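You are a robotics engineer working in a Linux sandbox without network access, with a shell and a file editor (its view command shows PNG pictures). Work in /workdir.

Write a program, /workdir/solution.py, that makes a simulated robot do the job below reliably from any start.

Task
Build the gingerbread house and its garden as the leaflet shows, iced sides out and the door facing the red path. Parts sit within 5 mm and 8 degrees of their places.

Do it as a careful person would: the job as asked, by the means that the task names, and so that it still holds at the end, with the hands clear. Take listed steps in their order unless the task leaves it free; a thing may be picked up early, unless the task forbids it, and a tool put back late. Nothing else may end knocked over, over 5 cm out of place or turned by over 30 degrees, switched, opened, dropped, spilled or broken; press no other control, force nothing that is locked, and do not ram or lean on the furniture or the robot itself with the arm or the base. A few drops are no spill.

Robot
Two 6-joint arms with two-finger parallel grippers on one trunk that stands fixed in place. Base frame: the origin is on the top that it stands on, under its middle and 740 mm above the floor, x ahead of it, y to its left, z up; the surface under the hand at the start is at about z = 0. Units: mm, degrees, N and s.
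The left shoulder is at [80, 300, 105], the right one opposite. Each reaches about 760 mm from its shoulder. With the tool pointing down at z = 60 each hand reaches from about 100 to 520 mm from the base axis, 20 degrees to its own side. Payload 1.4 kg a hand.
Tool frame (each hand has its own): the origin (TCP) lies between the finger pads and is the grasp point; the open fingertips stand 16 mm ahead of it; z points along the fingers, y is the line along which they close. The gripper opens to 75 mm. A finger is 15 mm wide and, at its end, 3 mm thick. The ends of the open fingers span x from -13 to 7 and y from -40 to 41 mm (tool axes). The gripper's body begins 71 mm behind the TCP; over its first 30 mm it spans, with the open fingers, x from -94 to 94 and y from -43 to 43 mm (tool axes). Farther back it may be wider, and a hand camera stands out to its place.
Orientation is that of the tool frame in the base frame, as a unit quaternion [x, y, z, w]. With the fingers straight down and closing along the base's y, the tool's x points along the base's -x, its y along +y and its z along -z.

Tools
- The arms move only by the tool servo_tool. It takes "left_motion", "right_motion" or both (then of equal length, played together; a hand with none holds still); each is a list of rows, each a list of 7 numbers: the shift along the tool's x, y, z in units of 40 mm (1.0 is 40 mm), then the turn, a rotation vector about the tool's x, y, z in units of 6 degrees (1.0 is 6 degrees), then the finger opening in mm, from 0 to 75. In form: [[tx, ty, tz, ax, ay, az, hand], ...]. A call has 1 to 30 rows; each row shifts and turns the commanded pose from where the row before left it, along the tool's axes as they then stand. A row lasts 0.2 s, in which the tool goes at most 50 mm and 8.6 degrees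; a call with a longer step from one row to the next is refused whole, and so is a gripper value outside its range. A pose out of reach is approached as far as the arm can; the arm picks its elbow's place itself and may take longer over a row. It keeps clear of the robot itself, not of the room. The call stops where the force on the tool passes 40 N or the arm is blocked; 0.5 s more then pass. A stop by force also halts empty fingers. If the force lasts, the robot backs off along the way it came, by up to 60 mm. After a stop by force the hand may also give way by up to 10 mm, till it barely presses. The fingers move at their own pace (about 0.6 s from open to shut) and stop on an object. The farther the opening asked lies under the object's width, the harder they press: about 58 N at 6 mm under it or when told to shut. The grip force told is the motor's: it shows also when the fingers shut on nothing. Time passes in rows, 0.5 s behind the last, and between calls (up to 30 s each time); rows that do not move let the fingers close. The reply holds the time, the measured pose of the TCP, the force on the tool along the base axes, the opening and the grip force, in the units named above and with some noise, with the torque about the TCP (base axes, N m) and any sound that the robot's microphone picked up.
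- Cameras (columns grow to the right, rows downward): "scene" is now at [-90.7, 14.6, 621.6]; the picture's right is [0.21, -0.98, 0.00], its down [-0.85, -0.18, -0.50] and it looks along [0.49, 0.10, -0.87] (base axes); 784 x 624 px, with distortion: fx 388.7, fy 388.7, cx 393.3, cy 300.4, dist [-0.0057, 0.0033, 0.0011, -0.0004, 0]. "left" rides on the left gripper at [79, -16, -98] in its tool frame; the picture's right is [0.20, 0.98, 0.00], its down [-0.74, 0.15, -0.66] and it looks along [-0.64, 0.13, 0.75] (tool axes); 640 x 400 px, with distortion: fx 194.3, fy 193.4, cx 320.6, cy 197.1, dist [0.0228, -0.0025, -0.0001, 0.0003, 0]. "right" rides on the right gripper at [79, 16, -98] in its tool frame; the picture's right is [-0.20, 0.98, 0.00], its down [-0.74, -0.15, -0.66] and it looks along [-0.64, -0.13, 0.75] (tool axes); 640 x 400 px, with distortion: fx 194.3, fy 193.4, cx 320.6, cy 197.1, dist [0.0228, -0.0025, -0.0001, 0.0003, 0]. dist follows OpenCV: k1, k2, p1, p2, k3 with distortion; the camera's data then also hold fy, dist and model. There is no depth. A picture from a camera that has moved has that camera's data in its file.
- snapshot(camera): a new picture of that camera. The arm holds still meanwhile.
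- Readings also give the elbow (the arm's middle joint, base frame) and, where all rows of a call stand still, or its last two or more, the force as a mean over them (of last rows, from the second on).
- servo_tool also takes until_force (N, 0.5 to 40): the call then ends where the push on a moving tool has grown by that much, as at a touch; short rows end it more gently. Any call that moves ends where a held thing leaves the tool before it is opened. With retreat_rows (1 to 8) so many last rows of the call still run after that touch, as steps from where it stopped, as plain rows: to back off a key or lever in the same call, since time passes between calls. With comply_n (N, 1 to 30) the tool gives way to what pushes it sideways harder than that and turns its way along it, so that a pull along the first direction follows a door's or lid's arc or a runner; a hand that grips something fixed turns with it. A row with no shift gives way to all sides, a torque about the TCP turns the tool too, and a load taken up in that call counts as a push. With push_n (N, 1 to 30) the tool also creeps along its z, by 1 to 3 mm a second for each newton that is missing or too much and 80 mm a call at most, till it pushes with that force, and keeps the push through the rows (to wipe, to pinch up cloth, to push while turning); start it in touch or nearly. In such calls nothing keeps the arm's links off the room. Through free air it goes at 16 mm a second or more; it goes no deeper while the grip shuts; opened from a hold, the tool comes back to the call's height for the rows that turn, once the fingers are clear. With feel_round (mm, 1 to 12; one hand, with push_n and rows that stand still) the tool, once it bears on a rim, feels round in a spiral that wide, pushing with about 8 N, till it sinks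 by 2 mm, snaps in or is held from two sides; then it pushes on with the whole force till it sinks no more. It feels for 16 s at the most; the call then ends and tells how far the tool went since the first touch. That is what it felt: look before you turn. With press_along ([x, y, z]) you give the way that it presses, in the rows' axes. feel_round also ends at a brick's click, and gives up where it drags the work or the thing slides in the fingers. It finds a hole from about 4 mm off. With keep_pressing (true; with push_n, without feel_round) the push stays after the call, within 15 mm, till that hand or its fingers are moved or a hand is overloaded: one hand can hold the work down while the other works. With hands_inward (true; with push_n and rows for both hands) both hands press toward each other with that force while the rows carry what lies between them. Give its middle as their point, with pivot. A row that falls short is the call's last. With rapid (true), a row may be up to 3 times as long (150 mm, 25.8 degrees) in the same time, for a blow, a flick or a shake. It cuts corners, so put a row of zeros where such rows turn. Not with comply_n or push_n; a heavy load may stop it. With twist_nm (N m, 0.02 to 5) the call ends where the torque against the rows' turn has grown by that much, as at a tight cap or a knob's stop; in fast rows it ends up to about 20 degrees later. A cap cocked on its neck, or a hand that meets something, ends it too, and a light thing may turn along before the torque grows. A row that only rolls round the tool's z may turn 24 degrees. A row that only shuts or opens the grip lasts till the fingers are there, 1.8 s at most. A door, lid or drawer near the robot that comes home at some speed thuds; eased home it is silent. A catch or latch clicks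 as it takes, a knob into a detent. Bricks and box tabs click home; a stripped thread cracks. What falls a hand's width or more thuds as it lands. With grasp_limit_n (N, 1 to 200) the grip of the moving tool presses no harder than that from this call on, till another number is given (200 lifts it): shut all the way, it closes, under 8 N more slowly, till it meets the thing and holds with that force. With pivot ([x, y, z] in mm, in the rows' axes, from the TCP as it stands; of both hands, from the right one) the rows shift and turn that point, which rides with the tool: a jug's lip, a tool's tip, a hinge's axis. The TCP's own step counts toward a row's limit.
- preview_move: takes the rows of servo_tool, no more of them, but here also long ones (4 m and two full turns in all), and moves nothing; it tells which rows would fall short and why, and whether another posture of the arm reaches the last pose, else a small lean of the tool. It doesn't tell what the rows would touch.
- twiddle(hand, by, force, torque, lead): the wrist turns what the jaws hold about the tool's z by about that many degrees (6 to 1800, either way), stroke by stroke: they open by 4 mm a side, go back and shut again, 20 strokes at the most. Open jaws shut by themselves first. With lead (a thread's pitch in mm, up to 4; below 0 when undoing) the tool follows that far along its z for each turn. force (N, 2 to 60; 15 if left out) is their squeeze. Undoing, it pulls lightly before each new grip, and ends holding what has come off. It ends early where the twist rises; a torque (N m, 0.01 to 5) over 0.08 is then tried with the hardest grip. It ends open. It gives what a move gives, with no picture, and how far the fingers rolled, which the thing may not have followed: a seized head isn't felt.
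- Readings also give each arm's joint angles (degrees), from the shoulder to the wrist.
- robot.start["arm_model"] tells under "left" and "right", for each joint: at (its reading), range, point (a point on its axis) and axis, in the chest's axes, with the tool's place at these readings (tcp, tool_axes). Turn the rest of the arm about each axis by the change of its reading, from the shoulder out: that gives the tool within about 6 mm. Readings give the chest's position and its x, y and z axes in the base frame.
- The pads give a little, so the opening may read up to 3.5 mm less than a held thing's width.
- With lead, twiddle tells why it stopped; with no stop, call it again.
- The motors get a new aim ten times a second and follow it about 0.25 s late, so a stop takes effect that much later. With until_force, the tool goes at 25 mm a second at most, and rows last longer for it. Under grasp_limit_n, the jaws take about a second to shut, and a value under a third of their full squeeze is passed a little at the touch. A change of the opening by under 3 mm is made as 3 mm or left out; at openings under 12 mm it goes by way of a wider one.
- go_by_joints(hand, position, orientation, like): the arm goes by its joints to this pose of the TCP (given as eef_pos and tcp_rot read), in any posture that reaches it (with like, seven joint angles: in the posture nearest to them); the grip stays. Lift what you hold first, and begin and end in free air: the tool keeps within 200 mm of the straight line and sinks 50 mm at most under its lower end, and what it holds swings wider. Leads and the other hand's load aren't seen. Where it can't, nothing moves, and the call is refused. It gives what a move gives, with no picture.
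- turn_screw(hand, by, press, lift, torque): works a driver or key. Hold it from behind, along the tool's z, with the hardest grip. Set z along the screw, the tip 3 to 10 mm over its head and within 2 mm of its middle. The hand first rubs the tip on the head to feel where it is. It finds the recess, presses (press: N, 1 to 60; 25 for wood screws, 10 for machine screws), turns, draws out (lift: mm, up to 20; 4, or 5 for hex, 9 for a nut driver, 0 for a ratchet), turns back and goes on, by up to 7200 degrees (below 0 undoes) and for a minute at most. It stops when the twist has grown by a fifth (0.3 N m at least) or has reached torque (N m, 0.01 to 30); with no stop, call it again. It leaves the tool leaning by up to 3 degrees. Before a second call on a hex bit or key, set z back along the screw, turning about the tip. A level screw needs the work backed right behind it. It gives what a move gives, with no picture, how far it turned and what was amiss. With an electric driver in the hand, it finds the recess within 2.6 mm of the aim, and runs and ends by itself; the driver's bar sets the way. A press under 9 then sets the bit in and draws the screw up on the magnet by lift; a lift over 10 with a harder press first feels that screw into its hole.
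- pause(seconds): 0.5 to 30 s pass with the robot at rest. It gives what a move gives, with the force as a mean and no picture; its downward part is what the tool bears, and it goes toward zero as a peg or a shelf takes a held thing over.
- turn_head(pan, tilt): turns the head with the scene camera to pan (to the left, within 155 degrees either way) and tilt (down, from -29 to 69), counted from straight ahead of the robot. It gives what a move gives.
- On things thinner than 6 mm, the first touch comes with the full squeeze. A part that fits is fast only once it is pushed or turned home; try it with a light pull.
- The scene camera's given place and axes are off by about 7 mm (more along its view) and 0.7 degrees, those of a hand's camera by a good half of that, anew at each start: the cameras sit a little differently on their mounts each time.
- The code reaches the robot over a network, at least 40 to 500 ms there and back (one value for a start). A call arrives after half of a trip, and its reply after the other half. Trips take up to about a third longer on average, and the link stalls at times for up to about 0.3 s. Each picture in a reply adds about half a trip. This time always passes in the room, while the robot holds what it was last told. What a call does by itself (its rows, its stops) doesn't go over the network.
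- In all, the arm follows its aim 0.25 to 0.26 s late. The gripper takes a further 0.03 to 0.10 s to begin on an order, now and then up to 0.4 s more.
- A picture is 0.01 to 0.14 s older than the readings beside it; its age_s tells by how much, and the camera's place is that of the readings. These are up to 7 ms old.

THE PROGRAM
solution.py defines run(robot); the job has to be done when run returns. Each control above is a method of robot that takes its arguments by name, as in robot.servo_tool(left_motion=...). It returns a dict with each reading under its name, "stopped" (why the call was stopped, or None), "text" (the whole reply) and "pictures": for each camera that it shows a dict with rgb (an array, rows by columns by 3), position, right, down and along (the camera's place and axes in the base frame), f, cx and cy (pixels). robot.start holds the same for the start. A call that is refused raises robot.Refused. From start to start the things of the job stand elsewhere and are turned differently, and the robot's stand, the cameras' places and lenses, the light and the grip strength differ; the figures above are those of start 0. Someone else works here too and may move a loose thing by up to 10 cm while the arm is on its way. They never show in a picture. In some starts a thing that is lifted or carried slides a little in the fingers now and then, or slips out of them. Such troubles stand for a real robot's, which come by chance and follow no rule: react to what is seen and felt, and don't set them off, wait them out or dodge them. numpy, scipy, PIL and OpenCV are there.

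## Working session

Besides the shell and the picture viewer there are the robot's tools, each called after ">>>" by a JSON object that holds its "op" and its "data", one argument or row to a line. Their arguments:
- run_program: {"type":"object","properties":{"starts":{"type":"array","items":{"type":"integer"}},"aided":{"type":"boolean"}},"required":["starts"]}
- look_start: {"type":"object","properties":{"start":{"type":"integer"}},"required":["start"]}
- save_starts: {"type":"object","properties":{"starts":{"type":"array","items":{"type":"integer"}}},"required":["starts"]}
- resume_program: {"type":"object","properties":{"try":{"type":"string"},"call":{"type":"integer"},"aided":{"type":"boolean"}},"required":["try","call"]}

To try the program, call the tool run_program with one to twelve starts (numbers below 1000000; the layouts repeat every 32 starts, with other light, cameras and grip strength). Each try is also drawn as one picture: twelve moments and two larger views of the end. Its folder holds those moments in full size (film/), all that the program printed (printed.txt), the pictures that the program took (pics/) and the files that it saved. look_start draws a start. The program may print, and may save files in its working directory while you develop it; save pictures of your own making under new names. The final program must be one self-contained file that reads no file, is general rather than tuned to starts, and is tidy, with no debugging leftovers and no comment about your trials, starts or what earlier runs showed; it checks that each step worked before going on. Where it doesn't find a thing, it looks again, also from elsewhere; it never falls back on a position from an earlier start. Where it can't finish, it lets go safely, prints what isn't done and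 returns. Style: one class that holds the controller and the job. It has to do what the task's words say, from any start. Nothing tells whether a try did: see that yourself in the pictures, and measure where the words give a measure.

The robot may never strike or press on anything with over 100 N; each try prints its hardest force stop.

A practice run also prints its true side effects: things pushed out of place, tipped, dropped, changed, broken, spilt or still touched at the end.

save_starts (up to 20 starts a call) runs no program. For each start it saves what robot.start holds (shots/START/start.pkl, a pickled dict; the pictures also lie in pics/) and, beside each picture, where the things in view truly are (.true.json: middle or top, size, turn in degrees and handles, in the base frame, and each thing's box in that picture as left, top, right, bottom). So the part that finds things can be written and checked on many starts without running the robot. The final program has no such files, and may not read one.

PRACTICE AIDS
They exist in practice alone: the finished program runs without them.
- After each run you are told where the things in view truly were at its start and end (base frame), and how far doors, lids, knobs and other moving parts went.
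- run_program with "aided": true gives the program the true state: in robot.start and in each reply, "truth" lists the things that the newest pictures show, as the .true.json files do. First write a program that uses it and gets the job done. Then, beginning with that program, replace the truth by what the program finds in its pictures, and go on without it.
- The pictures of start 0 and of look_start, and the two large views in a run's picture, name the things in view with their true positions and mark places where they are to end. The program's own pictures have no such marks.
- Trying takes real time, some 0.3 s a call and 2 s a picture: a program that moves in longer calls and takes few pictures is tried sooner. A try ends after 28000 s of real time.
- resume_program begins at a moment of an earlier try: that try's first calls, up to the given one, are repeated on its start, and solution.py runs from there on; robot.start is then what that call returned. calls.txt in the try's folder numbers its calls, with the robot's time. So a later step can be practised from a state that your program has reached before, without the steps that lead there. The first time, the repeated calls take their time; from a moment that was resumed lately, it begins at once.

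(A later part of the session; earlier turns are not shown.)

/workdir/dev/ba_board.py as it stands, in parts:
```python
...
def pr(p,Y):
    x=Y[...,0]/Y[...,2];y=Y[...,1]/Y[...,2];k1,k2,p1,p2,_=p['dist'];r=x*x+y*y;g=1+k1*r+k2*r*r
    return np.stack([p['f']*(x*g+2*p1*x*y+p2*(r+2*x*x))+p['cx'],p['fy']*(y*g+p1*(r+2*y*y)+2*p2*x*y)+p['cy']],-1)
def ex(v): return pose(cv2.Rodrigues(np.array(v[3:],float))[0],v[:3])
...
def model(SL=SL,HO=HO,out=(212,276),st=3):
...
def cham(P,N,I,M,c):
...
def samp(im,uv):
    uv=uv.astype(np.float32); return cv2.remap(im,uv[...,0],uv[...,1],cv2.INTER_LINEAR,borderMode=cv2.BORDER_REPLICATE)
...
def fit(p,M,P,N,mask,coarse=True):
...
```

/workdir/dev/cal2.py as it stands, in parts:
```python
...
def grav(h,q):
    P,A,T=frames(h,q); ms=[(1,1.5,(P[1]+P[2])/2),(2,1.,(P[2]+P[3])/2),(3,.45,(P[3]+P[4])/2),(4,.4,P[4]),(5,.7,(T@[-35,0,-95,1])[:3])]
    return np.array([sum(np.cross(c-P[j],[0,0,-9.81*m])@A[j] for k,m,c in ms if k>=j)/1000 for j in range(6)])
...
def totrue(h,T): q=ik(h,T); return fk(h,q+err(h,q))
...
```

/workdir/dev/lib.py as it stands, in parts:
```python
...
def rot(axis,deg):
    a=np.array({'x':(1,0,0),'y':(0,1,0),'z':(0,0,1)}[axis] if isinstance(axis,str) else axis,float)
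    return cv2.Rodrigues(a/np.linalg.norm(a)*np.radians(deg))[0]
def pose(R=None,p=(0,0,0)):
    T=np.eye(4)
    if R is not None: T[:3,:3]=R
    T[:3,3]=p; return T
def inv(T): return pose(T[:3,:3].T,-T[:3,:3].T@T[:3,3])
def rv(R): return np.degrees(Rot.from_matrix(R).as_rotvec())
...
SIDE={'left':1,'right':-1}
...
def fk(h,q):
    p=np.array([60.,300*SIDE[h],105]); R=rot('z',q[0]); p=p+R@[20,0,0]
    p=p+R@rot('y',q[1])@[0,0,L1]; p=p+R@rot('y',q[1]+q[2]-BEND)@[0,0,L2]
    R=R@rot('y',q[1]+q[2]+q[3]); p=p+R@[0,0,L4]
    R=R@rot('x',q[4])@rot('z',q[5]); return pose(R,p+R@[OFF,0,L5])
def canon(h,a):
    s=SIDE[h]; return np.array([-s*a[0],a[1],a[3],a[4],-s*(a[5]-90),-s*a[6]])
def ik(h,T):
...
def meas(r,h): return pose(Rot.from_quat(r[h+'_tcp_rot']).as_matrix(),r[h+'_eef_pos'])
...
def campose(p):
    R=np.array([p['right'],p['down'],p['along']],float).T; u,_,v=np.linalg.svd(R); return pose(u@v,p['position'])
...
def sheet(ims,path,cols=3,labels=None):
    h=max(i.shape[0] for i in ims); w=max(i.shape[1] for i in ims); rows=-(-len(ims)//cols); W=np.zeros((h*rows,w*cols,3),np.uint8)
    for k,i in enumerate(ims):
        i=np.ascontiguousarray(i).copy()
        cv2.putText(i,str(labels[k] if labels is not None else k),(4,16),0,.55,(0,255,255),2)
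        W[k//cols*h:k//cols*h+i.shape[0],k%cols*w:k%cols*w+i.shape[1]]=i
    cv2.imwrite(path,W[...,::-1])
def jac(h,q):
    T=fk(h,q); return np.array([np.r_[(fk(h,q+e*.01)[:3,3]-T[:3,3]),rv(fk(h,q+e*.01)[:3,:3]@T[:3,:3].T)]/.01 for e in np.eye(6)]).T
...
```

View /workdir/start0/pics/000_scene.png

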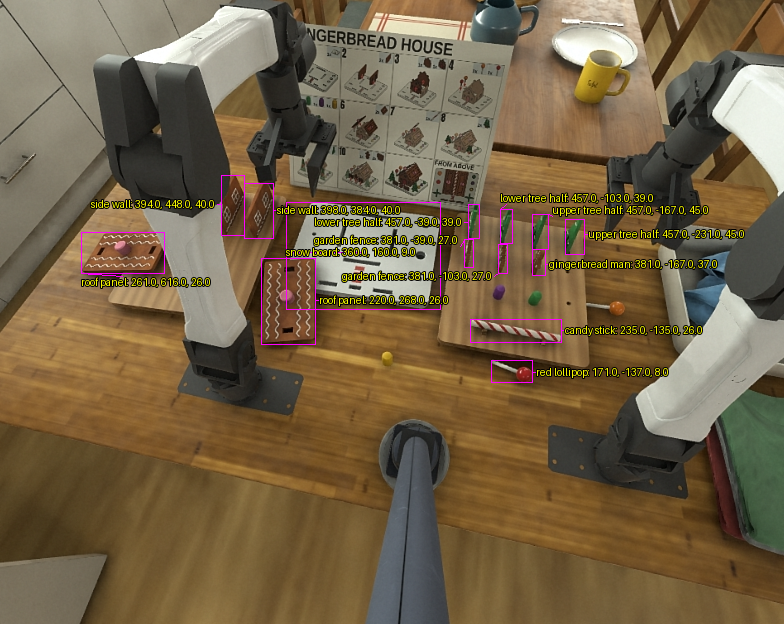

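```bash
cd /workdir; cat dev/ba_board.py; ls runs/011_start2 runs/011_start2/film; cat runs/011_start2/printed.txt | head -50; ls shots/2 shots/2/pics; python -c "
import json;d=json.load(open('shots/2/pics/000_scene.true.json'));print(json.dumps(d)[:4000])"
```

```text
from lib import *
from scipy.optimize import least_squares
np.set_printoptions(precision=2,suppress=True,linewidth=160)
def pr(p,Y):
    x=Y[...,0]/Y[...,2];y=Y[...,1]/Y[...,2];k1,k2,p1,p2,_=p['dist'];r=x*x+y*y;g=1+k1*r+k2*r*r
    return np.stack([p['f']*(x*g+2*p1*x*y+p2*(r+2*x*x))+p['cx'],p['fy']*(y*g+p1*(r+2*y*y)+2*p2*x*y)+p['cy']],-1)
def ex(v): return pose(cv2.Rodrigues(np.array(v[3:],float))[0],v[:3])
SL=[(90,0,11,72),(-30,0,11,72),(30,52,62,11),(30,-52,62,11),(-50,106,11,27),(-50,-106,11,27),(-89,52,11,36),(-89,-52,11,36),(-89,0,11,23)]
HO=[(78,109,9),(24,109,9),(83,-109,21),(43,-109,21),(3,-109,21)]
def model(SL=SL,HO=HO,out=(212,276),st=3):
    P=[];N=[];I=[]
    for k,(x,y,a,b) in enumerate(list(SL)+[(0,0,*out)]):
        o=k==len(SL)
        for j,(nx,ny) in enumerate(((1,0),(-1,0),(0,1),(0,-1))):
            l=(b if nx else a)/2-(18 if o else 2); n=max(2,int(([11,72][0] if 0 else 2*l)/st/(3 if o else 1)))
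            n=[20,3][int((b if nx else a)<18)] if not o else 30
            for t in np.linspace(-l,l,n):
                P.append((x+nx*a/2+abs(ny)*t,y+ny*b/2+abs(nx)*t,18)); N.append((nx*(1 if o else -1),ny*(1 if o else -1),0)); I.append(k*4+j)
    for k,(x,y,d) in enumerate(HO):
        for t in np.linspace(0,2*np.pi,20,endpoint=False):
            P.append((x+d/2*np.cos(t),y+d/2*np.sin(t),18)); N.append((-np.cos(t),-np.sin(t),0)); I.append(100+k)
    return np.array(P),np.array(N,float),np.array(I)
def cham(P,N,I,M,c):
    # P: lower rim of chamfer lifted to top; choose the rim that is seen
    cam=inv(M)[:3,3]; v=cam-P; hor=-(v*N).sum(1); out=(I>=36)&(I<40)
    low=(hor>0)|(v[:,2]*c[0]>-hor*c[1])
    Q=np.where(low[:,None],P-[0,0,c[1]],P+N*0-N*-c[0]*-1)
    hor=(v*N).sum(1); low=(hor>0)|(v[:,2]*c[0]>-hor*c[1])
    Q=np.where(low[:,None],P-[0,0,c[1]],P-N*c[0])
    Qo=np.where((hor>0)[:,None],P-[0,0,c[2]],P-N*c[2]*.5-[0,0,c[2]*.3])
    return np.where(out[:,None],Qo,Q)
def samp(im,uv):
    uv=uv.astype(np.float32); return cv2.remap(im,uv[...,0],uv[...,1],cv2.INTER_LINEAR,borderMode=cv2.BORDER_REPLICATE)
def geom(p,M,P,N):
    Y=P@M[:3,:3].T+M[:3,3]; uv=pr(p,Y); t=pr(p,Y+.1*np.cross([0,0,1],N)@M[:3,:3].T)-uv; t/=np.linalg.norm(t,axis=1)[:,None]
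    n=np.c_[t[:,1],-t[:,0]]; n*=np.sign(((pr(p,Y+.1*N@M[:3,:3].T)-uv)*n).sum(1))[:,None]
    return Y,uv,n
def gripmask(L,cam):
    a=np.array([cv2.GaussianBlur(l['pic']['rgb'],(0,0),1).astype(np.float32) for l in L if l['cam']==cam])
    m=((a.max(-1)<150)&(a.max(-1)-a.min(-1)<25)).mean(0)>.85
    return cv2.dilate(m.astype(np.uint8),np.ones((7,7)))
def fit(p,M,P,N,mask,coarse=True):
    g=p['rgb'][...,2].astype(np.float32); H,W=g.shape
    if coarse:
        lg=np.log(g+20); gx=cv2.Sobel(cv2.GaussianBlur(lg,(0,0),1),-1,1,0)/8; gy=cv2.Sobel(cv2.GaussianBlur(lg,(0,0),1),-1,0,1)/8
        m=np.hypot(gx,gy)+.05; G=np.dstack([gx/m,gy/m])*(1-mask[...,None]); rng=np.random.default_rng(0)
        for sc,bl in ((1,3),(.5,2),(.25,1.5),(.12,1)):
            Gb=cv2.GaussianBlur(G.astype(np.float32),(0,0),bl); Y,uv,n=geom(p,M,P,N); ok=(Y[:,2]>30)&(uv[:,0]>0)&(uv[:,0]<W)&(uv[:,1]>0)&(uv[:,1]<H); Y,n=Y[ok][::2],n[ok][::2]
            v=rng.normal(size=(3000,6))*sc*[4,4,4,.04,.04,.04]; v[0]=0
            U=pr(p,Y+v[:,None,:3]+np.cross(v[:,None,3:],Y-[0,0,100])); s=-(samp(Gb,U)*n).sum((1,2)); b=v[s.argmax()]
            M=pose(None,[0,0,100])@ex(b)@pose(None,[0,0,-100])@M
    gs=cv2.GaussianBlur(g,(0,0),.6)
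    for R in (5,4,3,2,2,2):
        Y,uv,n=geom(p,M,P,N); d=np.arange(-R,R+.01,.25)
        pf=samp(gs,uv[:,None]+(d[None,:,None]-.5)*n[:,None])-samp(gs,uv[:,None]+(d[None,:,None]+.5)*n[:,None])
        k=pf.argmax(1); w=np.exp(-(d[None]-d[k][:,None])**2/2)*np.maximum(pf,0)**3+1e-9; e=(w*d).sum(1)/w.sum(1)
        ok=(Y[:,2]>30)&(uv[:,0]>4)&(uv[:,0]<W-4)&(uv[:,1]>4)&(uv[:,1]<H-4)&(samp(mask.astype(np.float32),uv[None])[0]==0)&(pf.max(1)>8)&(k>0)&(k<len(d)-1)
        tg=uv+e[:,None]*n
        r=least_squares(lambda v:((pr(p,Y[ok]@ex(v)[:3,:3].T+v[:3])-tg[ok])*n[ok]).sum(1),np.zeros(6),loss='cauchy',f_scale=.5); M=ex(r.x)@M
    return M,ok,tg,n,r.fun
if __name__=='__main__':
    L=pickle.load(open('../runs/006_start2/log.pkl','rb')); B=pose(rot('z',-2),[327,-120,0]); masks={c:gripmask(L,c) for c in SIDE}
    V=[l for l in L if l['tag']=='board']; sl=np.array(SL,float); sl[:,2:]-=2; ho=np.array(HO,float); c=np.array([1.2,1.2,1.])
    for it in range(7):
        P,N,I=model(sl,ho)
        for l in V:
            l['M'],l['ok'],l['tg'],l['n'],res=fit(l['pic'],l.get('M',inv(campose(l['pic']))@B),cham(P,N,I,l.get('M',inv(campose(l['pic']))@B),c),N,masks[l['cam']],it<2); l['res']=np.median(abs(res))
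        G=[l for l in V if l['res']<.5+(it==0)]
        print(it,len(G),np.median([l['res'] for l in V]))
        def f(v):
            P,N,I=model(v[:36].reshape(9,4),v[36:51].reshape(5,3)); return np.concatenate([((pr(l['pic'],cham(P,N,I,l['M'],v[51:])[l['ok']]@l['M'][:3,:3].T+l['M'][:3,3])-l['tg'][l['ok']])*l['n'][l['ok']]).sum(1) for l in G])
        v=least_squares(f,np.r_[sl.ravel(),ho.ravel(),c],loss='cauchy',f_scale=.5,max_nfev=8).x; sl=v[:36].reshape(9,4); ho=v[36:51].reshape(5,3)
        c=v[51:]
    print(sl,ho,c,sep='\n')
    for l in V:
        E=inv(campose(l['pic']))@B@inv(l['M']); print(l['cam'][0],canon(l['cam'],l['read'][l['cam']+'_joint angles']),E[:3,3],rv(E[:3,:3]),round(l['res'],2))
    pickle.dump((V,masks),open('board_views.pkl','wb'))
    s=5; Yg,Xg=np.meshgrid(np.arange(145,-145,-1/s),np.arange(112,-112,-1/s)); Pg=np.dstack([Xg,Yg,Xg*0+18]); acc=0; ws=1e-12
    for l in G:
        Y=Pg@l['M'][:3,:3].T+l['M'][:3,3]; uv=pr(l['pic'],Y); c=inv(l['M'])[:3,3]; dd=np.linalg.norm(Pg-c,axis=2)
        w=((c[2]-18)/dd)**12/dd**2*(Y[...,2]>30)*(uv[...,0]>0)*(uv[...,0]<639)*(uv[...,1]>0)*(uv[...,1]<260)*(samp(masks[l['cam']].astype(np.float32),uv)==0)*(np.hypot(Y[...,0],Y[...,1])<2.2*Y[...,2])
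        acc=acc+samp(l['pic']['rgb'].astype(np.float32),uv)*w[...,None]; ws=ws+w
    cv2.imwrite('../pics/m1.png',(acc/ws[...,None])[...,::-1])
runs/011_start2:
calls.txt
film
film.png
log.pkl
pics
printed.txt
solution.py

runs/011_start2/film:
00_0s.png
01_17s.png
02_22s.png
03_37s.png
04_55s.png
05_67s.png
06_90s.png
07_97s.png
08_115s.png
09_140s.png
10_154s.png
11_179s.png
NO [330.  20. 170.] [ -49.75    3.59   94.93   64.71  -18.82 -136.95]
STOP None ['left hand out of reach, approached as far as the arm can: row 2 (row 2: the arm would meet the other arm; short by 5.0 mm and 2.0 degrees)']
grip 2.9 54.2
lower 2.3
grip 40.3 0.2
grip 3.2 54.1
upper 2.3
NO [395.   -52.31 137.69] [ 48.54  55.2   26.7  106.5   41.37  43.72]
grip 40.3 0.0
STOP None ['right hand out of reach, approached as far as the arm can: row 2 (row 2: joint 4 at its end (1 is at the shoulder); short by 25.0 mm and 0.0 degrees)']
grip 4.1 54.2
fence 3.8
grip 39.7 0.1
grip 3.2 53.7
man 2.3
NO [300.   -58.04 129.5 ] [58.27 34.06 66.2  96.24 39.26 56.2 ]
grip 40.3 0.1
STOP None ['right hand out of reach, approached as far as the arm can: row 2 (row 2: joint 4 at its end (1 is at the shoulder); short by 13.0 mm and 0.0 degrees)']
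0.9774028114415352
0.9949915915984967
0.9540634490392229
0.9975931466535055
0.9805519930438844
0.9963884024154815
0.9864320226479584
0.9489943405494485
1.0013983922228455
1.00141919994126
1.0012895425268893
1.0012648339848853
225.53059434890747
shots/2:
pics
start.pkl

shots/2/pics:
000_left.json
000_left.png
000_left.true.json
000_right.json
000_right.png
000_right.true.json
000_scene.json
000_scene.png
000_scene.true.json
{"time_s": 0.0, "things": [{"name": "snow board", "centre": [327.0, -120.0, 9.0], "size": [276.0, 212.0, 18.0], "yaw": -92.0, "tilt": 0, "foot_top_z": [0.0, 18.0], "box": [355, 269, 490, 359]}, {"name": "front gable", "centre": [426.0, 266.0, 68.0], "size": [110.0, 10.0, 126.0], "yaw": -2.0, "tilt": 0, "foot_top_z": [5.0, 131.0], "box": [223, 248, 250, 309]}, {"name": "side wall", "centre": [421.0, 140.0, 40.0], "size": [111.0, 7.0, 70.0], "yaw": -2.0, "tilt": 0, "foot_top_z": [5.0, 75.0], "box": [291, 251, 304, 305]}, {"name": "roof panel", "centre": [161.0, 89.0, 25.0], "size": [94.0, 158.0, 25.0], "yaw": 31.0, "tilt": 9, "foot_top_z": [0.0, 50.0], "box": [273, 349, 370, 439]}, {"name": "lower tree half", "centre": [457.0, -339.0, 39.0], "size": [56.0, 7.0, 70.0], "yaw": 0.0, "tilt": 0, "foot_top_z": [5.0, 74.0], "box": [493, 238, 506, 266]}, {"name": "upper tree half", "centre": [457.0, -467.0, 45.0], "size": [56.0, 7.0, 82.0], "yaw": 0.0, "tilt": 0, "foot_top_z": [4.0, 86.0], "box": [541, 233, 559, 262]}, {"name": "garden fence", "centre": [381.0, -339.0, 27.0], "size": [48.0, 7.0, 46.0], "yaw": 0.0, "tilt": 0, "foot_top_z": [5.0, 50.0], "box": [503, 266, 515, 290]}, {"name": "back gable", "centre": [424.0, 204.0, 68.0], "size": [110.0, 7.0, 126.0], "yaw": -2.0, "tilt": 0, "foot_top_z": [5.0, 131.0], "box": [255, 247, 277, 307]}, {"name": "side wall",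 "centre": [419.0, 76.0, 40.0], "size": [111.0, 7.0, 70.0], "yaw": -2.0, "tilt": 0, "foot_top_z": [5.0, 75.0], "box": [322, 249, 331, 304]}, {"name": "roof panel", "centre": [234.0, 312.0, 28.0], "size": [94.0, 158.0, 25.0], "yaw": 178.0, "tilt": 11, "foot_top_z": [0.0, 55.0], "box": [168, 339, 251, 395]}, {"name": "lower tree half", "centre": [457.0, -403.0, 39.0], "size": [56.0, 7.0, 70.0], "yaw": 0.0, "tilt": 0, "foot_top_z": [5.0, 74.0], "box": [517, 235, 532, 264]}, {"name": "upper tree half", "centre": [457.0, -531.0, 45.0], "size": [56.0, 7.0, 82.0], "yaw": 0.0, "tilt": 0, "foot_top_z": [4.0, 86.0], "box": [566, 230, 585, 260]}, {"name": "garden fence", "centre": [381.0, -403.0, 27.0], "size": [48.0, 7.0, 46.0], "yaw": 0.0, "tilt": 0, "foot_top_z": [5.0, 50.0], "box": [528, 263, 542, 286]}, {"name": "gingerbread man", "centre": [381.0, -467.0, 37.0], "size": [40.0, 7.0, 65.0], "yaw": 0.0, "tilt": 0, "foot_top_z": [5.0, 70.0], "box": [555, 260, 570, 281]}, {"name": "candy stick", "centre": [235.0, -435.0, 26.0], "size": [150.0, 12.0, 12.0], "yaw": -90.0, "tilt": 0, "foot_top_z": [20.0, 32.0], "box": [538, 322, 610, 334]}, {"name": "red lollipop", "centre": [490.0, -634.0, 8.0], "size": [25.0, 25.0, 68.0], "yaw": 140.0, "tilt": 81, "foot_top_z": [-13.0, 29.0], "box": [589, 232, 615, 249]}]}
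```

```bash
cd /workdir/dev; python -c "
from lib import *
L=pickle.load(open('../runs/011_start2/log.pkl','rb'))
for i,l in enumerate(L): print(i,l['cam'],l['tag'],end='; ')
V=[l for l in L if l['cam']=='right' and isinstance(l['tag'],tuple) and l['tag'][0]=='grip']
sheet([l['pic']['rgb'][::-1,::-1] for l in V],'../pics/a.png',2)
V=[l for l in L if l['cam']=='right' and isinstance(l['tag'],tuple) and l['tag'][0] in('lower','upper','fence','man')]
sheet([cv2.resize(l['pic']['rgb'][70:260,220:420][::-1,::-1],None,fx=2,fy=2,interpolation=cv2.INTER_CUBIC) for l in V],'../pics/b.png',4,[l['tag'] for l in V])
V=[l for l in L if l['tag']=='flat']
sheet([l['pic']['rgb'][:260,60:580][::-1,::-1] for l in V],'../pics/c.png',3)
"
```

```text
0 right ('grip', 30); 1 scene ('grip', 30); 2 right ('grip', 75); 3 scene ('grip', 75); 4 right ('grip', 30); 5 scene ('grip', 30); 6 right ('grip', 30); 7 scene ('grip', 30); 8 right ('lower', 'pre'); 9 right ('lower', 'at'); 10 right ('lower', 'shut'); 11 right ('lower', 'lift'); 12 scene lower; 13 right ('upper', 'pre'); 14 right ('upper', 'at'); 15 right ('upper', 'shut'); 16 right ('upper', 'lift'); 17 scene upper; 18 right ('fence', 'pre'); 19 right ('fence', 'at'); 20 right ('fence', 'shut'); 21 right ('fence', 'lift'); 22 scene fence; 23 right ('man', 'pre'); 24 right ('man', 'at'); 25 right ('man', 'shut'); 26 right ('man', 'lift'); 27 scene man; 28 right flat; 29 right flat; 30 right flat; 31 right flat; 32 right flat; 33 right flat; 34 right flat; 35 right flat; 36 right flat; 37 right flat; 38 right flat; 39 right flat; 
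```

View /workdir/pics/a.png

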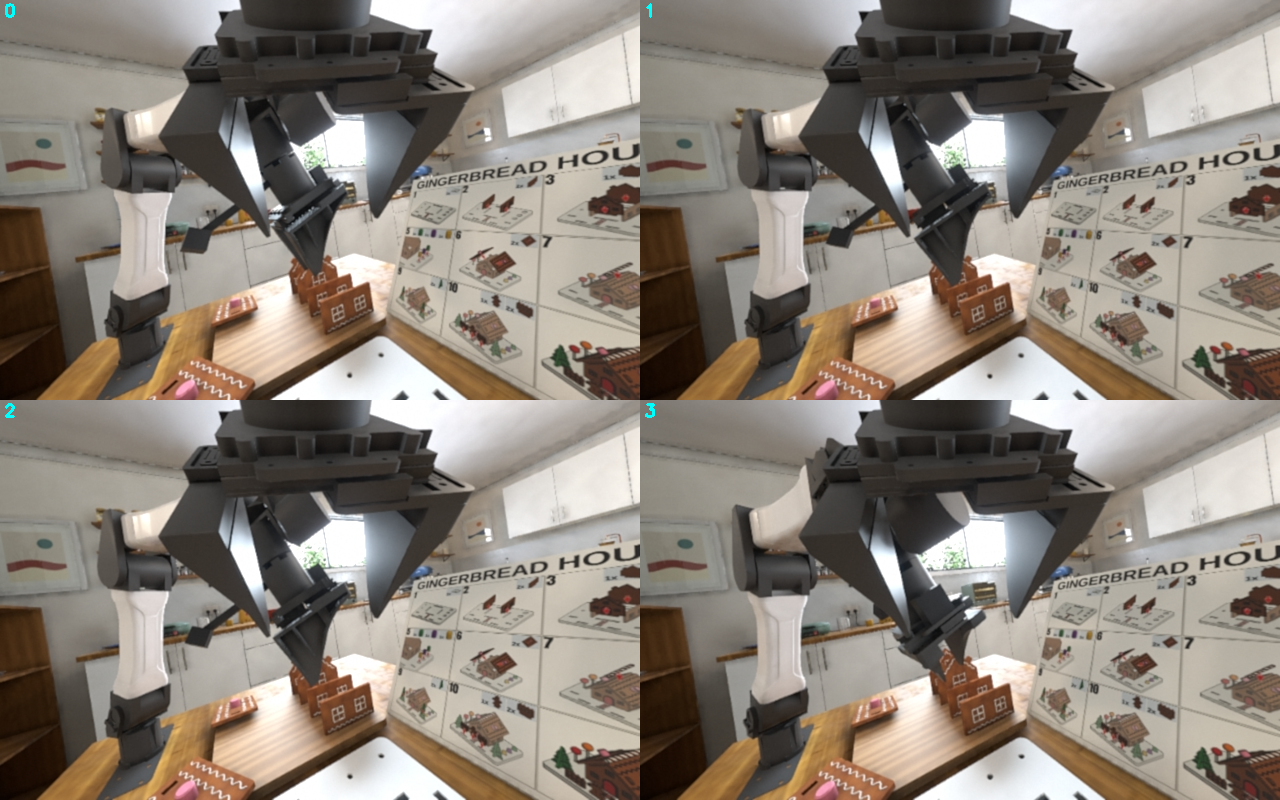

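View /workdir/pics/b.png

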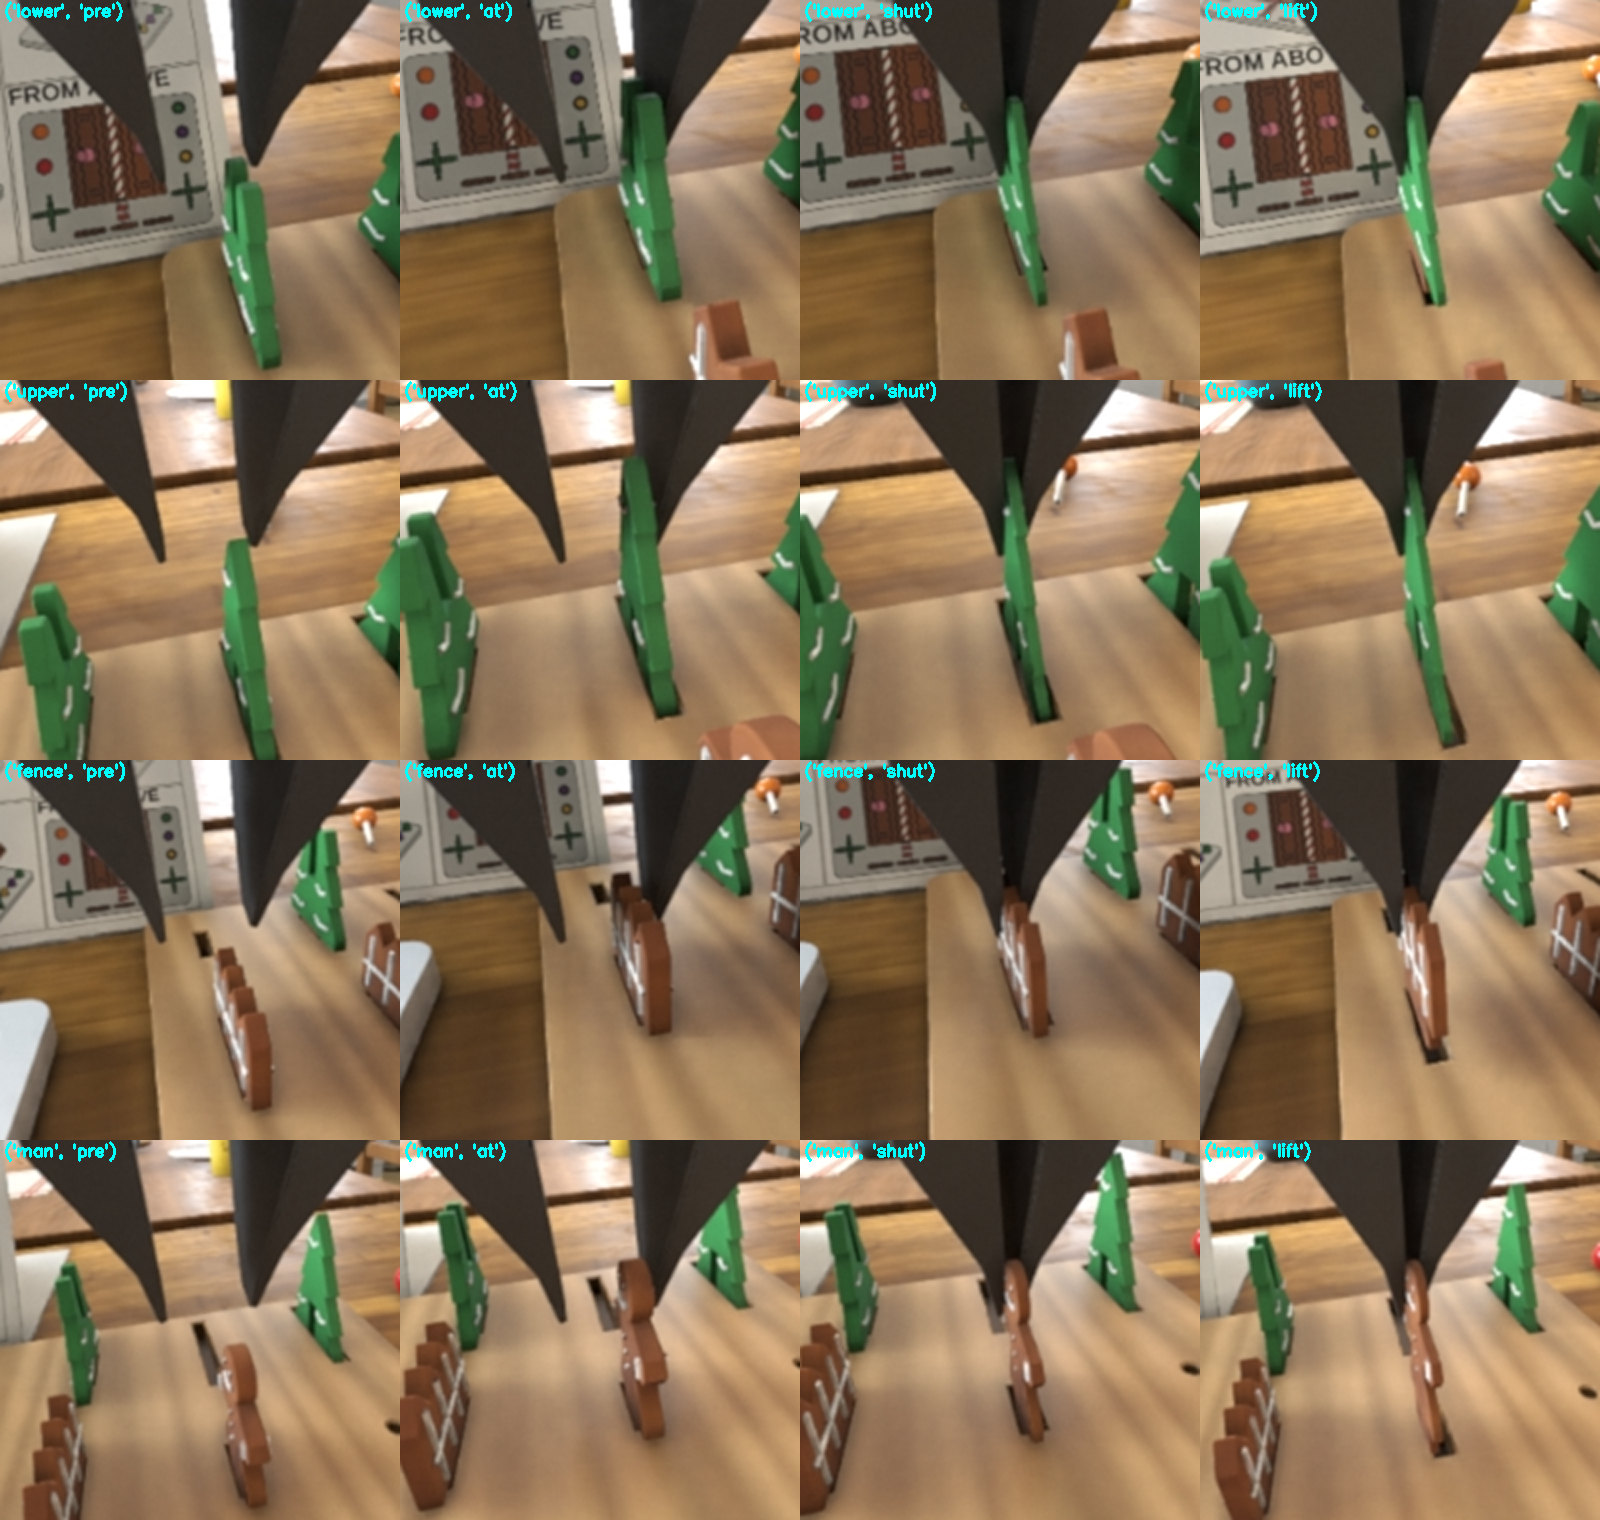

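View /workdir/pics/c.png

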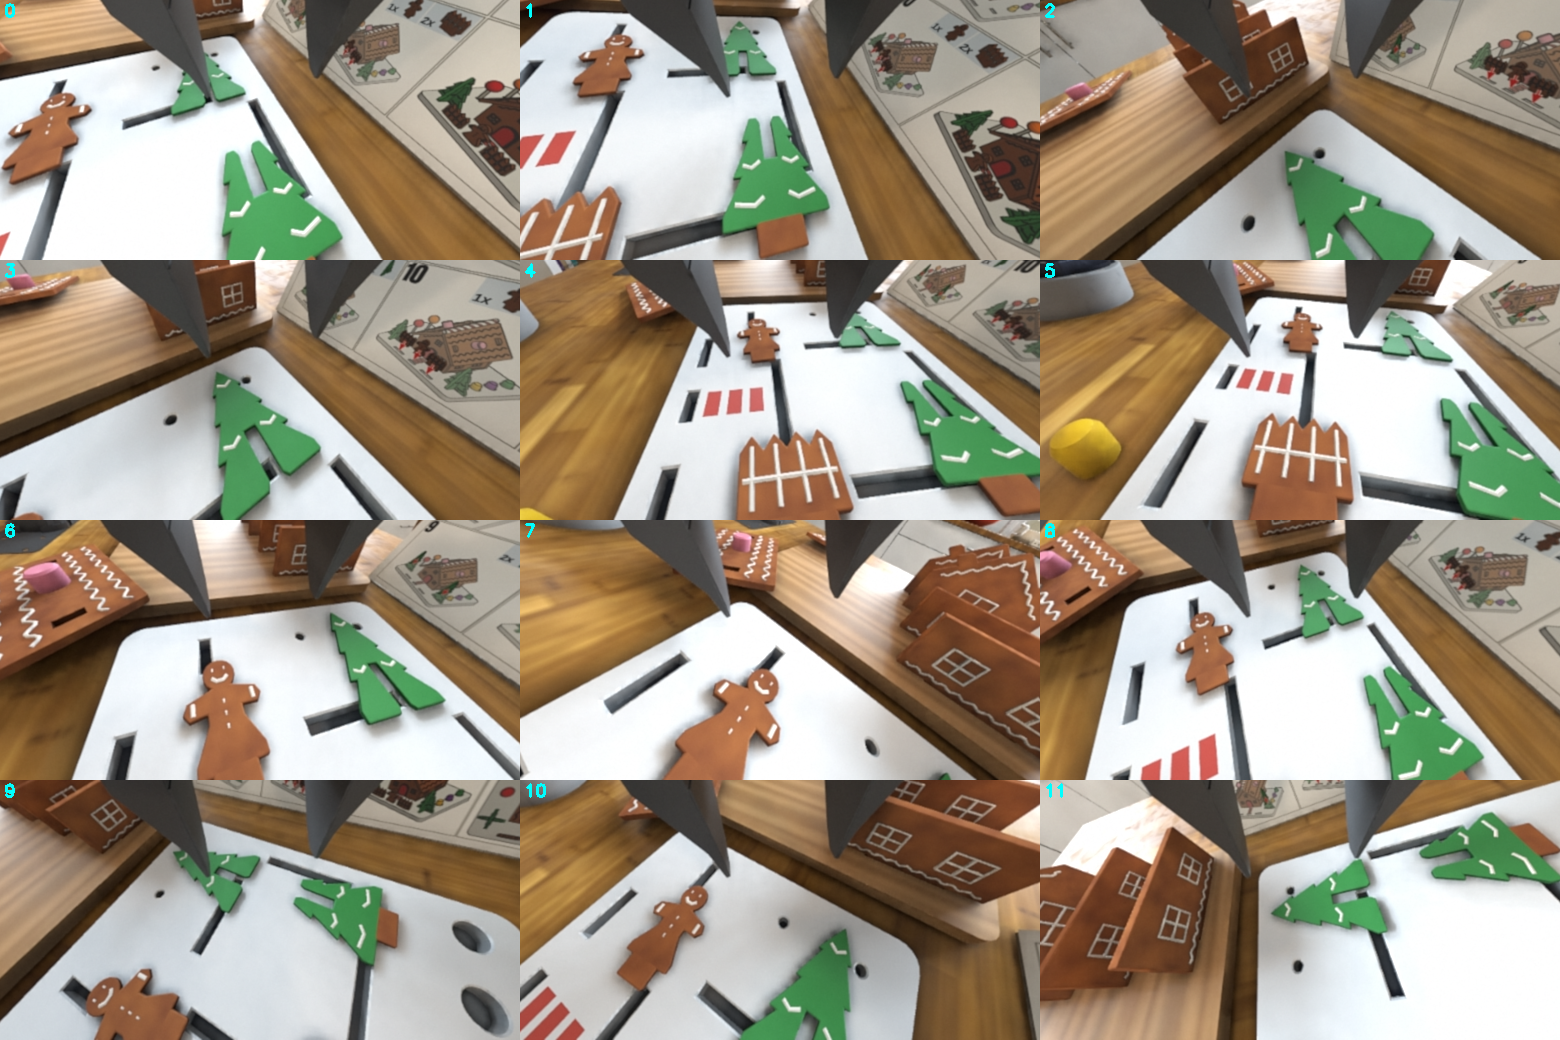

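```bash
cd /workdir/dev; cat > ortho.py <<'E'
from ba_board import *
from cal2 import totrue
SL2=[(88.6,0,7.6,71.7),(-29.9,0,7.6,71.7),(29.4,51.5,61.7,7.6),(29.4,-51.5,61.7,7.6),(-50.5,106.2,7.6,26),(-50.5,-106.2,7.6,26),(-88.6,52.2,7.6,36),(-88.6,-52.2,7.6,36),(-88.6,0,7.6,22)]
HO2=[(76.3,107.7,6.6),(21.6,107.8,6.6),(83.8,-109.8,19),(44,-109.8,19),(4.2,-109.8,19)]
MASK=pickle.load(open('board_views.pkl','rb'))[1]
def boardfit(l,B):
    P,N,I=model(SL2,HO2); c=np.array([1.,1.,1.]); h=l['cam']; T=meas(l['read'],h); C=totrue(h,T)@inv(T)@campose(l['pic']); M=inv(C)@B
    for it in range(3):
        M,ok,tg,n,res=fit(l['pic'],M,cham(P,N,I,M,c),N,MASK[h],it<1)
    l['M']=M; l['res']=np.median(abs(res)); return M
def ortho(l,T,xs,ys):
    X,Y=np.meshgrid(xs,ys); P=np.dstack([X,Y,X*0])@T[:3,:3].T+T[:3,3]; Yc=P@l['M'][:3,:3].T+l['M'][:3,3]; uv=pr(l['pic'],Yc)
    ok=(Yc[...,2]>30)*(uv[...,0]>0)*(uv[...,0]<639)*(uv[...,1]>0)*(uv[...,1]<300)*(samp(MASK[l['cam']].astype(np.float32),uv)==0)
    c=inv(l['M'])[:3,3]; dd=np.linalg.norm(P-c,axis=2); return samp(l['pic']['rgb'].astype(np.float32),uv),ok*(abs((c-P)@T[:3,2])/dd)**14/dd**3
def mosaic(V,T,xs,ys):
    acc=0;ws=1e-30
    for l in V:
        im,w=ortho(l,T,xs,ys); acc=acc+im*w[...,None]; ws=ws+w
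    return (acc/ws[...,None]).astype(np.uint8)
if __name__=='__main__':
    L=pickle.load(open('../runs/011_start2/log.pkl','rb')); B=pose(rot('z',-2),[327,-120,0]); V=[l for l in L if l['tag']=='flat']
    for l in V: boardfit(l,B); print(l['res'],inv(l['M'])[:3,3])
    V=[l for l in V if l['res']<.45]; pickle.dump(V,open('flat.pkl','wb'))
    cv2.imwrite('../pics/a.png',mosaic(V,pose(None,[0,0,22.3]),np.arange(-70,110,.2),np.arange(135,-95,-.2))[...,::-1])
E
python ortho.py
```

```text
0.2167267295801552 [ 50.16 -56.96 138.41]
0.22324366227917392 [ 43.87 -67.13 144.23]
0.10220728593484475 [ 40.74  39.06 140.51]
0.17290782399280724 [ 33.95  20.14 137.7 ]
0.1989186612333223 [-42.4  -82.75 131.39]
0.1889215155139896 [-29.91 -92.43 127.36]
0.24458423136823695 [-47.91  21.6  136.21]
0.15585245009867027 [-28.99  22.98 131.42]
0.2084213335333907 [ -1.83 -19.   165.22]
0.2349119597204104 [ -1.47  -9.34 166.73]
0.12562795999519275 [ 37.18  74.88 160.92]
0.2592140244069988 [  5.29  58.16 166.51]
```

View /workdir/pics/a.png

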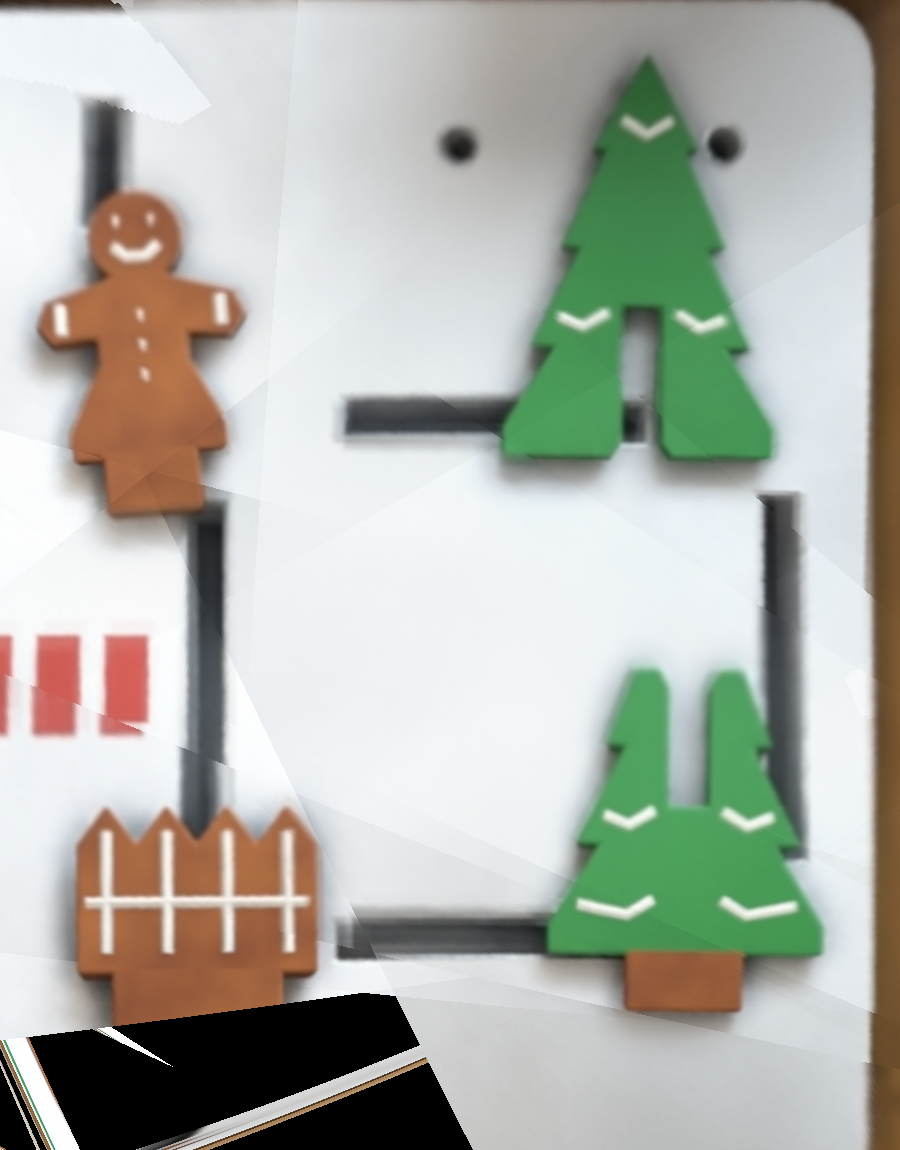

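```bash
cd /workdir/dev; cat armfit.py; cat ../runs/011_start2/calls.txt | head -20; python - <<'E'
import pickle
L=pickle.load(open('../runs/006_start2/log.pkl','rb'))
print({k:v for k,v in L[1]['pic'].items() if k!='rgb'})
L=pickle.load(open('../runs/011_start2/log.pkl','rb'))
for t in L[-1]['truth']: print(t)
E
```

```text
from ba_board import *
V,masks=pickle.load(open('board_views.pkl','rb')); B=pose(rot('z',-2),[327,-120,0])
def frames(h,q):
    p0=np.array([60.,300*SIDE[h],105]); R=rot('z',q[0]); p1=p0+R@[20,0,0]; y=R[:,1]
    p2=p1+R@rot('y',q[1])@[0,0,L1]; p3=p2+R@rot('y',q[1]+q[2]-BEND)@[0,0,L2]
    R=R@rot('y',q[1]+q[2]+q[3]); p4=p3+R@[0,0,L4]; x=R[:,0]; R=R@rot('x',q[4])@rot('z',q[5])
    return [p0,p1,p2,p3,p4,p4],[np.array([0,0,1.]),y,y,y,x,R[:,2]],pose(R,p4+R@[OFF,0,L5])
def grav(h,q):
    P,A,T=frames(h,q); ms=[(1,1.5,(P[1]+P[2])/2),(2,1.,(P[2]+P[3])/2),(3,.45,(P[3]+P[4])/2),(4,.4,P[4]),(5,.7,(T@[-35,0,-95,1])[:3])]
    return np.array([sum(np.cross(c-P[j],[0,0,-9.81*m])@A[j] for k,m,c in ms if k>=j)/1000 for j in range(6)])
for h in ('right','left'):
    U=[l for l in V if l['cam']==h]
    Q=np.array([ik(h,meas(l['read'],h)) for l in U]); Qj=np.array([canon(h,l['read'][h+'_joint angles']) for l in U]); Qc=np.array([ik(h,l['cmd'][h]) for l in U])
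    X=[inv(fk(h,q))@campose(l['pic']) for q,l in zip(Qj,U)]; X0=pose(Rot.from_matrix([x[:3,:3] for x in X]).mean().as_matrix(),np.mean([x[:3,3] for x in X],0))
    print(h,'mount',X0[:3,3],np.std([x[:3,3] for x in X],0)); Q=np.array([ik(h,campose(l['pic'])@inv(X0)) for l in U])
    G=np.array([grav(h,q) for q in Q]); D=np.sign(np.diff(Q,axis=0,prepend=Q[:1]))
    print('read-cmd mean',(Qj-Qc).mean(0),'std',(Qj-Qc).std(0),'by dir',((Qj-Qc)*D).mean(0),'grav',G.mean(0),G.std(0))
    for name,use in (('mount only',[0,0,0,0,0]),('offs',[1,0,0,0,0]),('offs+sag',[1,1,0,0,0]),('offs+sag+sign',[1,1,1,0,0]),('offs+sag+dir',[1,1,0,1,0]),('offs+sag+gain',[1,1,0,0,1]),('all',[1,1,1,1,1])):
        def f(v,full=False):
            r=[]
            for q,g,d,l in zip(Q,G,D,U):
                qq=q+use[0]*v[:6]+use[1]*v[6:12]*g+use[2]*v[12:18]*np.tanh(g/.05)+use[3]*v[18:24]*d+use[4]*v[24:30]*(q-Q.mean(0))/50
                Tt=fk(h,qq); E=inv(Tt)@ex(np.r_[v[36:38],0,0,0,np.radians(v[38])])@B@inv(l['M'])@inv(X0@ex(np.r_[v[30:33],np.radians(v[33:36])]))
                r.append(np.r_[E[:3,3],rv(E[:3,:3])*3])
            return np.array(r) if full else np.r_[np.ravel(r),.3*v/np.r_[[3]*6,[1]*6,[1]*18,[3]*3,[.5]*3,.4,.4,.4]]
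        v=least_squares(f,np.zeros(39)).x; r=f(v,True); print(name,'rms',r.std(0)/[1,1,1,3,3,3])
        if name in('offs+sag','all'): print('   ',v[:30].reshape(5,6),v[30:])
1 1.5 s servo_tool
2 3.1 s servo_tool
3 6.1 s servo_tool
4 8.5 s servo_tool
5 11.3 s servo_tool
6 14.1 s servo_tool
7 16.7 s servo_tool
8 16.9 s snapshot
9 17.4 s snapshot
10 19.1 s servo_tool
11 21.7 s servo_tool
12 22.0 s snapshot
13 22.4 s snapshot
14 25.2 s servo_tool
15 25.5 s snapshot
16 25.9 s snapshot
17 28.9 s servo_tool
18 30.1 s servo_tool
19 30.3 s snapshot
20 30.8 s snapshot
{'position': array([357.4, -78.7, 147.7]), 'right': array([ 0.9415, -0.0571,  0.3322]), 'down': array([-0.276 , -0.6961,  0.6628]), 'along': array([ 0.1934, -0.7157, -0.671 ]), 'f': 194.3, 'cx': 320.6, 'cy': 197.1, 'fy': 193.4, 'dist': array([ 0.0228, -0.0025, -0.0001,  0.0003,  0.    ]), 'model': 'radial', 'age_s': 0.032}
{'name': 'snow board', 'centre': [327.0, -120.0, 9.0], 'size': [276.0, 212.0, 18.0], 'yaw': -92.0, 'tilt': 0, 'foot_top_z': [0.0, 18.0]}
{'name': 'front gable', 'centre': [426.0, 266.0, 68.0], 'size': [110.0, 10.0, 126.0], 'yaw': -2.0, 'tilt': 0, 'foot_top_z': [5.0, 131.0]}
{'name': 'side wall', 'centre': [421.0, 140.0, 40.0], 'size': [111.0, 7.0, 70.0], 'yaw': -2.0, 'tilt': 0, 'foot_top_z': [5.0, 75.0]}
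{'name': 'roof panel', 'centre': [161.0, 89.0, 25.0], 'size': [94.0, 158.0, 25.0], 'yaw': 31.0, 'tilt': 9, 'foot_top_z': [0.0, 50.0]}
{'name': 'lower tree half', 'centre': [393.0, -155.0, 20.0], 'size': [56.0, 7.0, 70.0], 'yaw': -3.0, 'tilt': 90, 'foot_top_z': [16.0, 23.0]}
{'name': 'upper tree half', 'centre': [388.0, -37.0, 20.0], 'size': [56.0, 7.0, 82.0], 'yaw': -3.0, 'tilt': 90, 'foot_top_z': [16.0, 23.0]}
{'name': 'garden fence', 'centre': [294.0, -167.0, 21.0], 'size': [48.0, 7.0, 46.0], 'yaw': -2.0, 'tilt': 90, 'foot_top_z': [17.0, 24.0]}
{'name': 'back gable', 'centre': [424.0, 204.0, 68.0], 'size': [110.0, 7.0, 126.0], 'yaw': -2.0, 'tilt': 0, 'foot_top_z': [5.0, 131.0]}
{'name': 'side wall', 'centre': [419.0, 76.0, 40.0], 'size': [111.0, 7.0, 70.0], 'yaw': -2.0, 'tilt': 0, 'foot_top_z': [5.0, 75.0]}
{'name': 'roof panel', 'centre': [234.0, 312.0, 28.0], 'size': [94.0, 158.0, 25.0], 'yaw': 178.0, 'tilt': 11, 'foot_top_z': [0.0, 55.0]}
{'name': 'lower tree half', 'centre': [457.0, -398.0, 39.0], 'size': [56.0, 7.0, 70.0], 'yaw': 1.0, 'tilt': 0, 'foot_top_z': [5.0, 74.0]}
{'name': 'upper tree half', 'centre': [459.0, -526.0, 45.0], 'size': [56.0, 7.0, 82.0], 'yaw': 1.0, 'tilt': 0, 'foot_top_z': [4.0, 86.0]}
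{'name': 'garden fence', 'centre': [381.0, -399.0, 27.0], 'size': [48.0, 7.0, 46.0], 'yaw': 1.0, 'tilt': 0, 'foot_top_z': [5.0, 50.0]}
{'name': 'gingerbread man', 'centre': [286.0, -53.0, 20.0], 'size': [40.0, 7.0, 65.0], 'yaw': 2.0, 'tilt': 90, 'foot_top_z': [16.0, 23.0]}
{'name': 'candy stick', 'centre': [235.0, -434.0, 26.0], 'size': [150.0, 12.0, 12.0], 'yaw': -89.0, 'tilt': 0, 'foot_top_z': [20.0, 32.0]}
{'name': 'red lollipop', 'centre': [490.0, -634.0, 8.0], 'size': [25.0, 25.0, 68.0], 'yaw': 140.0, 'tilt': 81, 'foot_top_z': [-13.0, 29.0]}
```

```bash
cd /workdir/dev; cat > scale.py <<'E'
from ba_board import *
from cal2 import grav
V,masks=pickle.load(open('board_views.pkl','rb')); B=pose(rot('z',-2),[327,-120,18])
V=V+pickle.load(open('flat.pkl','rb'))
D={}
for h in SIDE:
    U=[l for l in V if l['cam']==h]; Qj=np.array([canon(h,l['read'][h+'_joint angles']) for l in U])
    X=[inv(fk(h,q))@campose(l['pic']) for q,l in zip(Qj,U)]; X0=pose(Rot.from_matrix([x[:3,:3] for x in X]).mean().as_matrix(),np.mean([x[:3,3] for x in X],0))
    Q=np.array([ik(h,campose(l['pic'])@inv(X0)) for l in U]); D[h]=(U,X0,Q,np.array([grav(h,q) for q in Q]),np.sign(np.diff(Q,axis=0,prepend=Q[:1])))
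def f(v,full=False):
    r=[]
    for k,h in enumerate(SIDE):
        U,X0,Q,G,S=D[h]; w=v[4+24*k:28+24*k]
        for q,g,d,l in zip(Q,G,S,U):
            C=pose(None,[0,0,-18])@inv(l['M']); C[:3,3]*=1+v[3]/100
            E=inv(fk(h,q+w[:6]+w[6:12]*g+w[12:18]*d))@B@ex(np.r_[v[:2],0,0,0,np.radians(v[2])])@C@inv(X0@ex(np.r_[w[18:21],np.radians(w[21:24])]))
            r.append(np.r_[E[:3,3],rv(E[:3,:3])*3])
    return np.array(r) if full else np.r_[np.ravel(r),.3*v/np.r_[.4,.4,.4,5,np.tile(np.r_[[3]*6,[1]*6,[.3]*6,[3]*3,[.5]*3],2)]]
o=least_squares(f,np.zeros(52)); v=o.x; print(v[:4],.3*np.sqrt(np.diag(np.linalg.inv(o.jac.T@o.jac)))[:4]); print(v[4:].reshape(8,6)); print(f(v,True).std(0))
E
python scale.py
```

```text
[-2.36 -1.05 -0.21  0.28] [0.22 0.27 0.06 0.07]
[[-0.48  0.01  1.18 -0.22 -1.39 -3.32]
 [ 0.    0.02 -0.17  0.56  1.26  0.28]
 [-0.09 -0.03  0.02  0.   -0.04 -0.04]
 [-1.05 -3.66 -1.98 -0.17  0.48  0.4 ]
 [-0.37  0.25 -0.55  0.91 -0.34 -4.11]
 [ 0.    0.01  0.06  0.84  1.98 -2.29]
 [-0.17 -0.06 -0.01 -0.03 -0.07  0.02]
 [ 3.36 -1.02 -2.07  0.13 -0.07 -0.4 ]]
[0.43 0.36 0.47 0.89 0.64 0.52]
```

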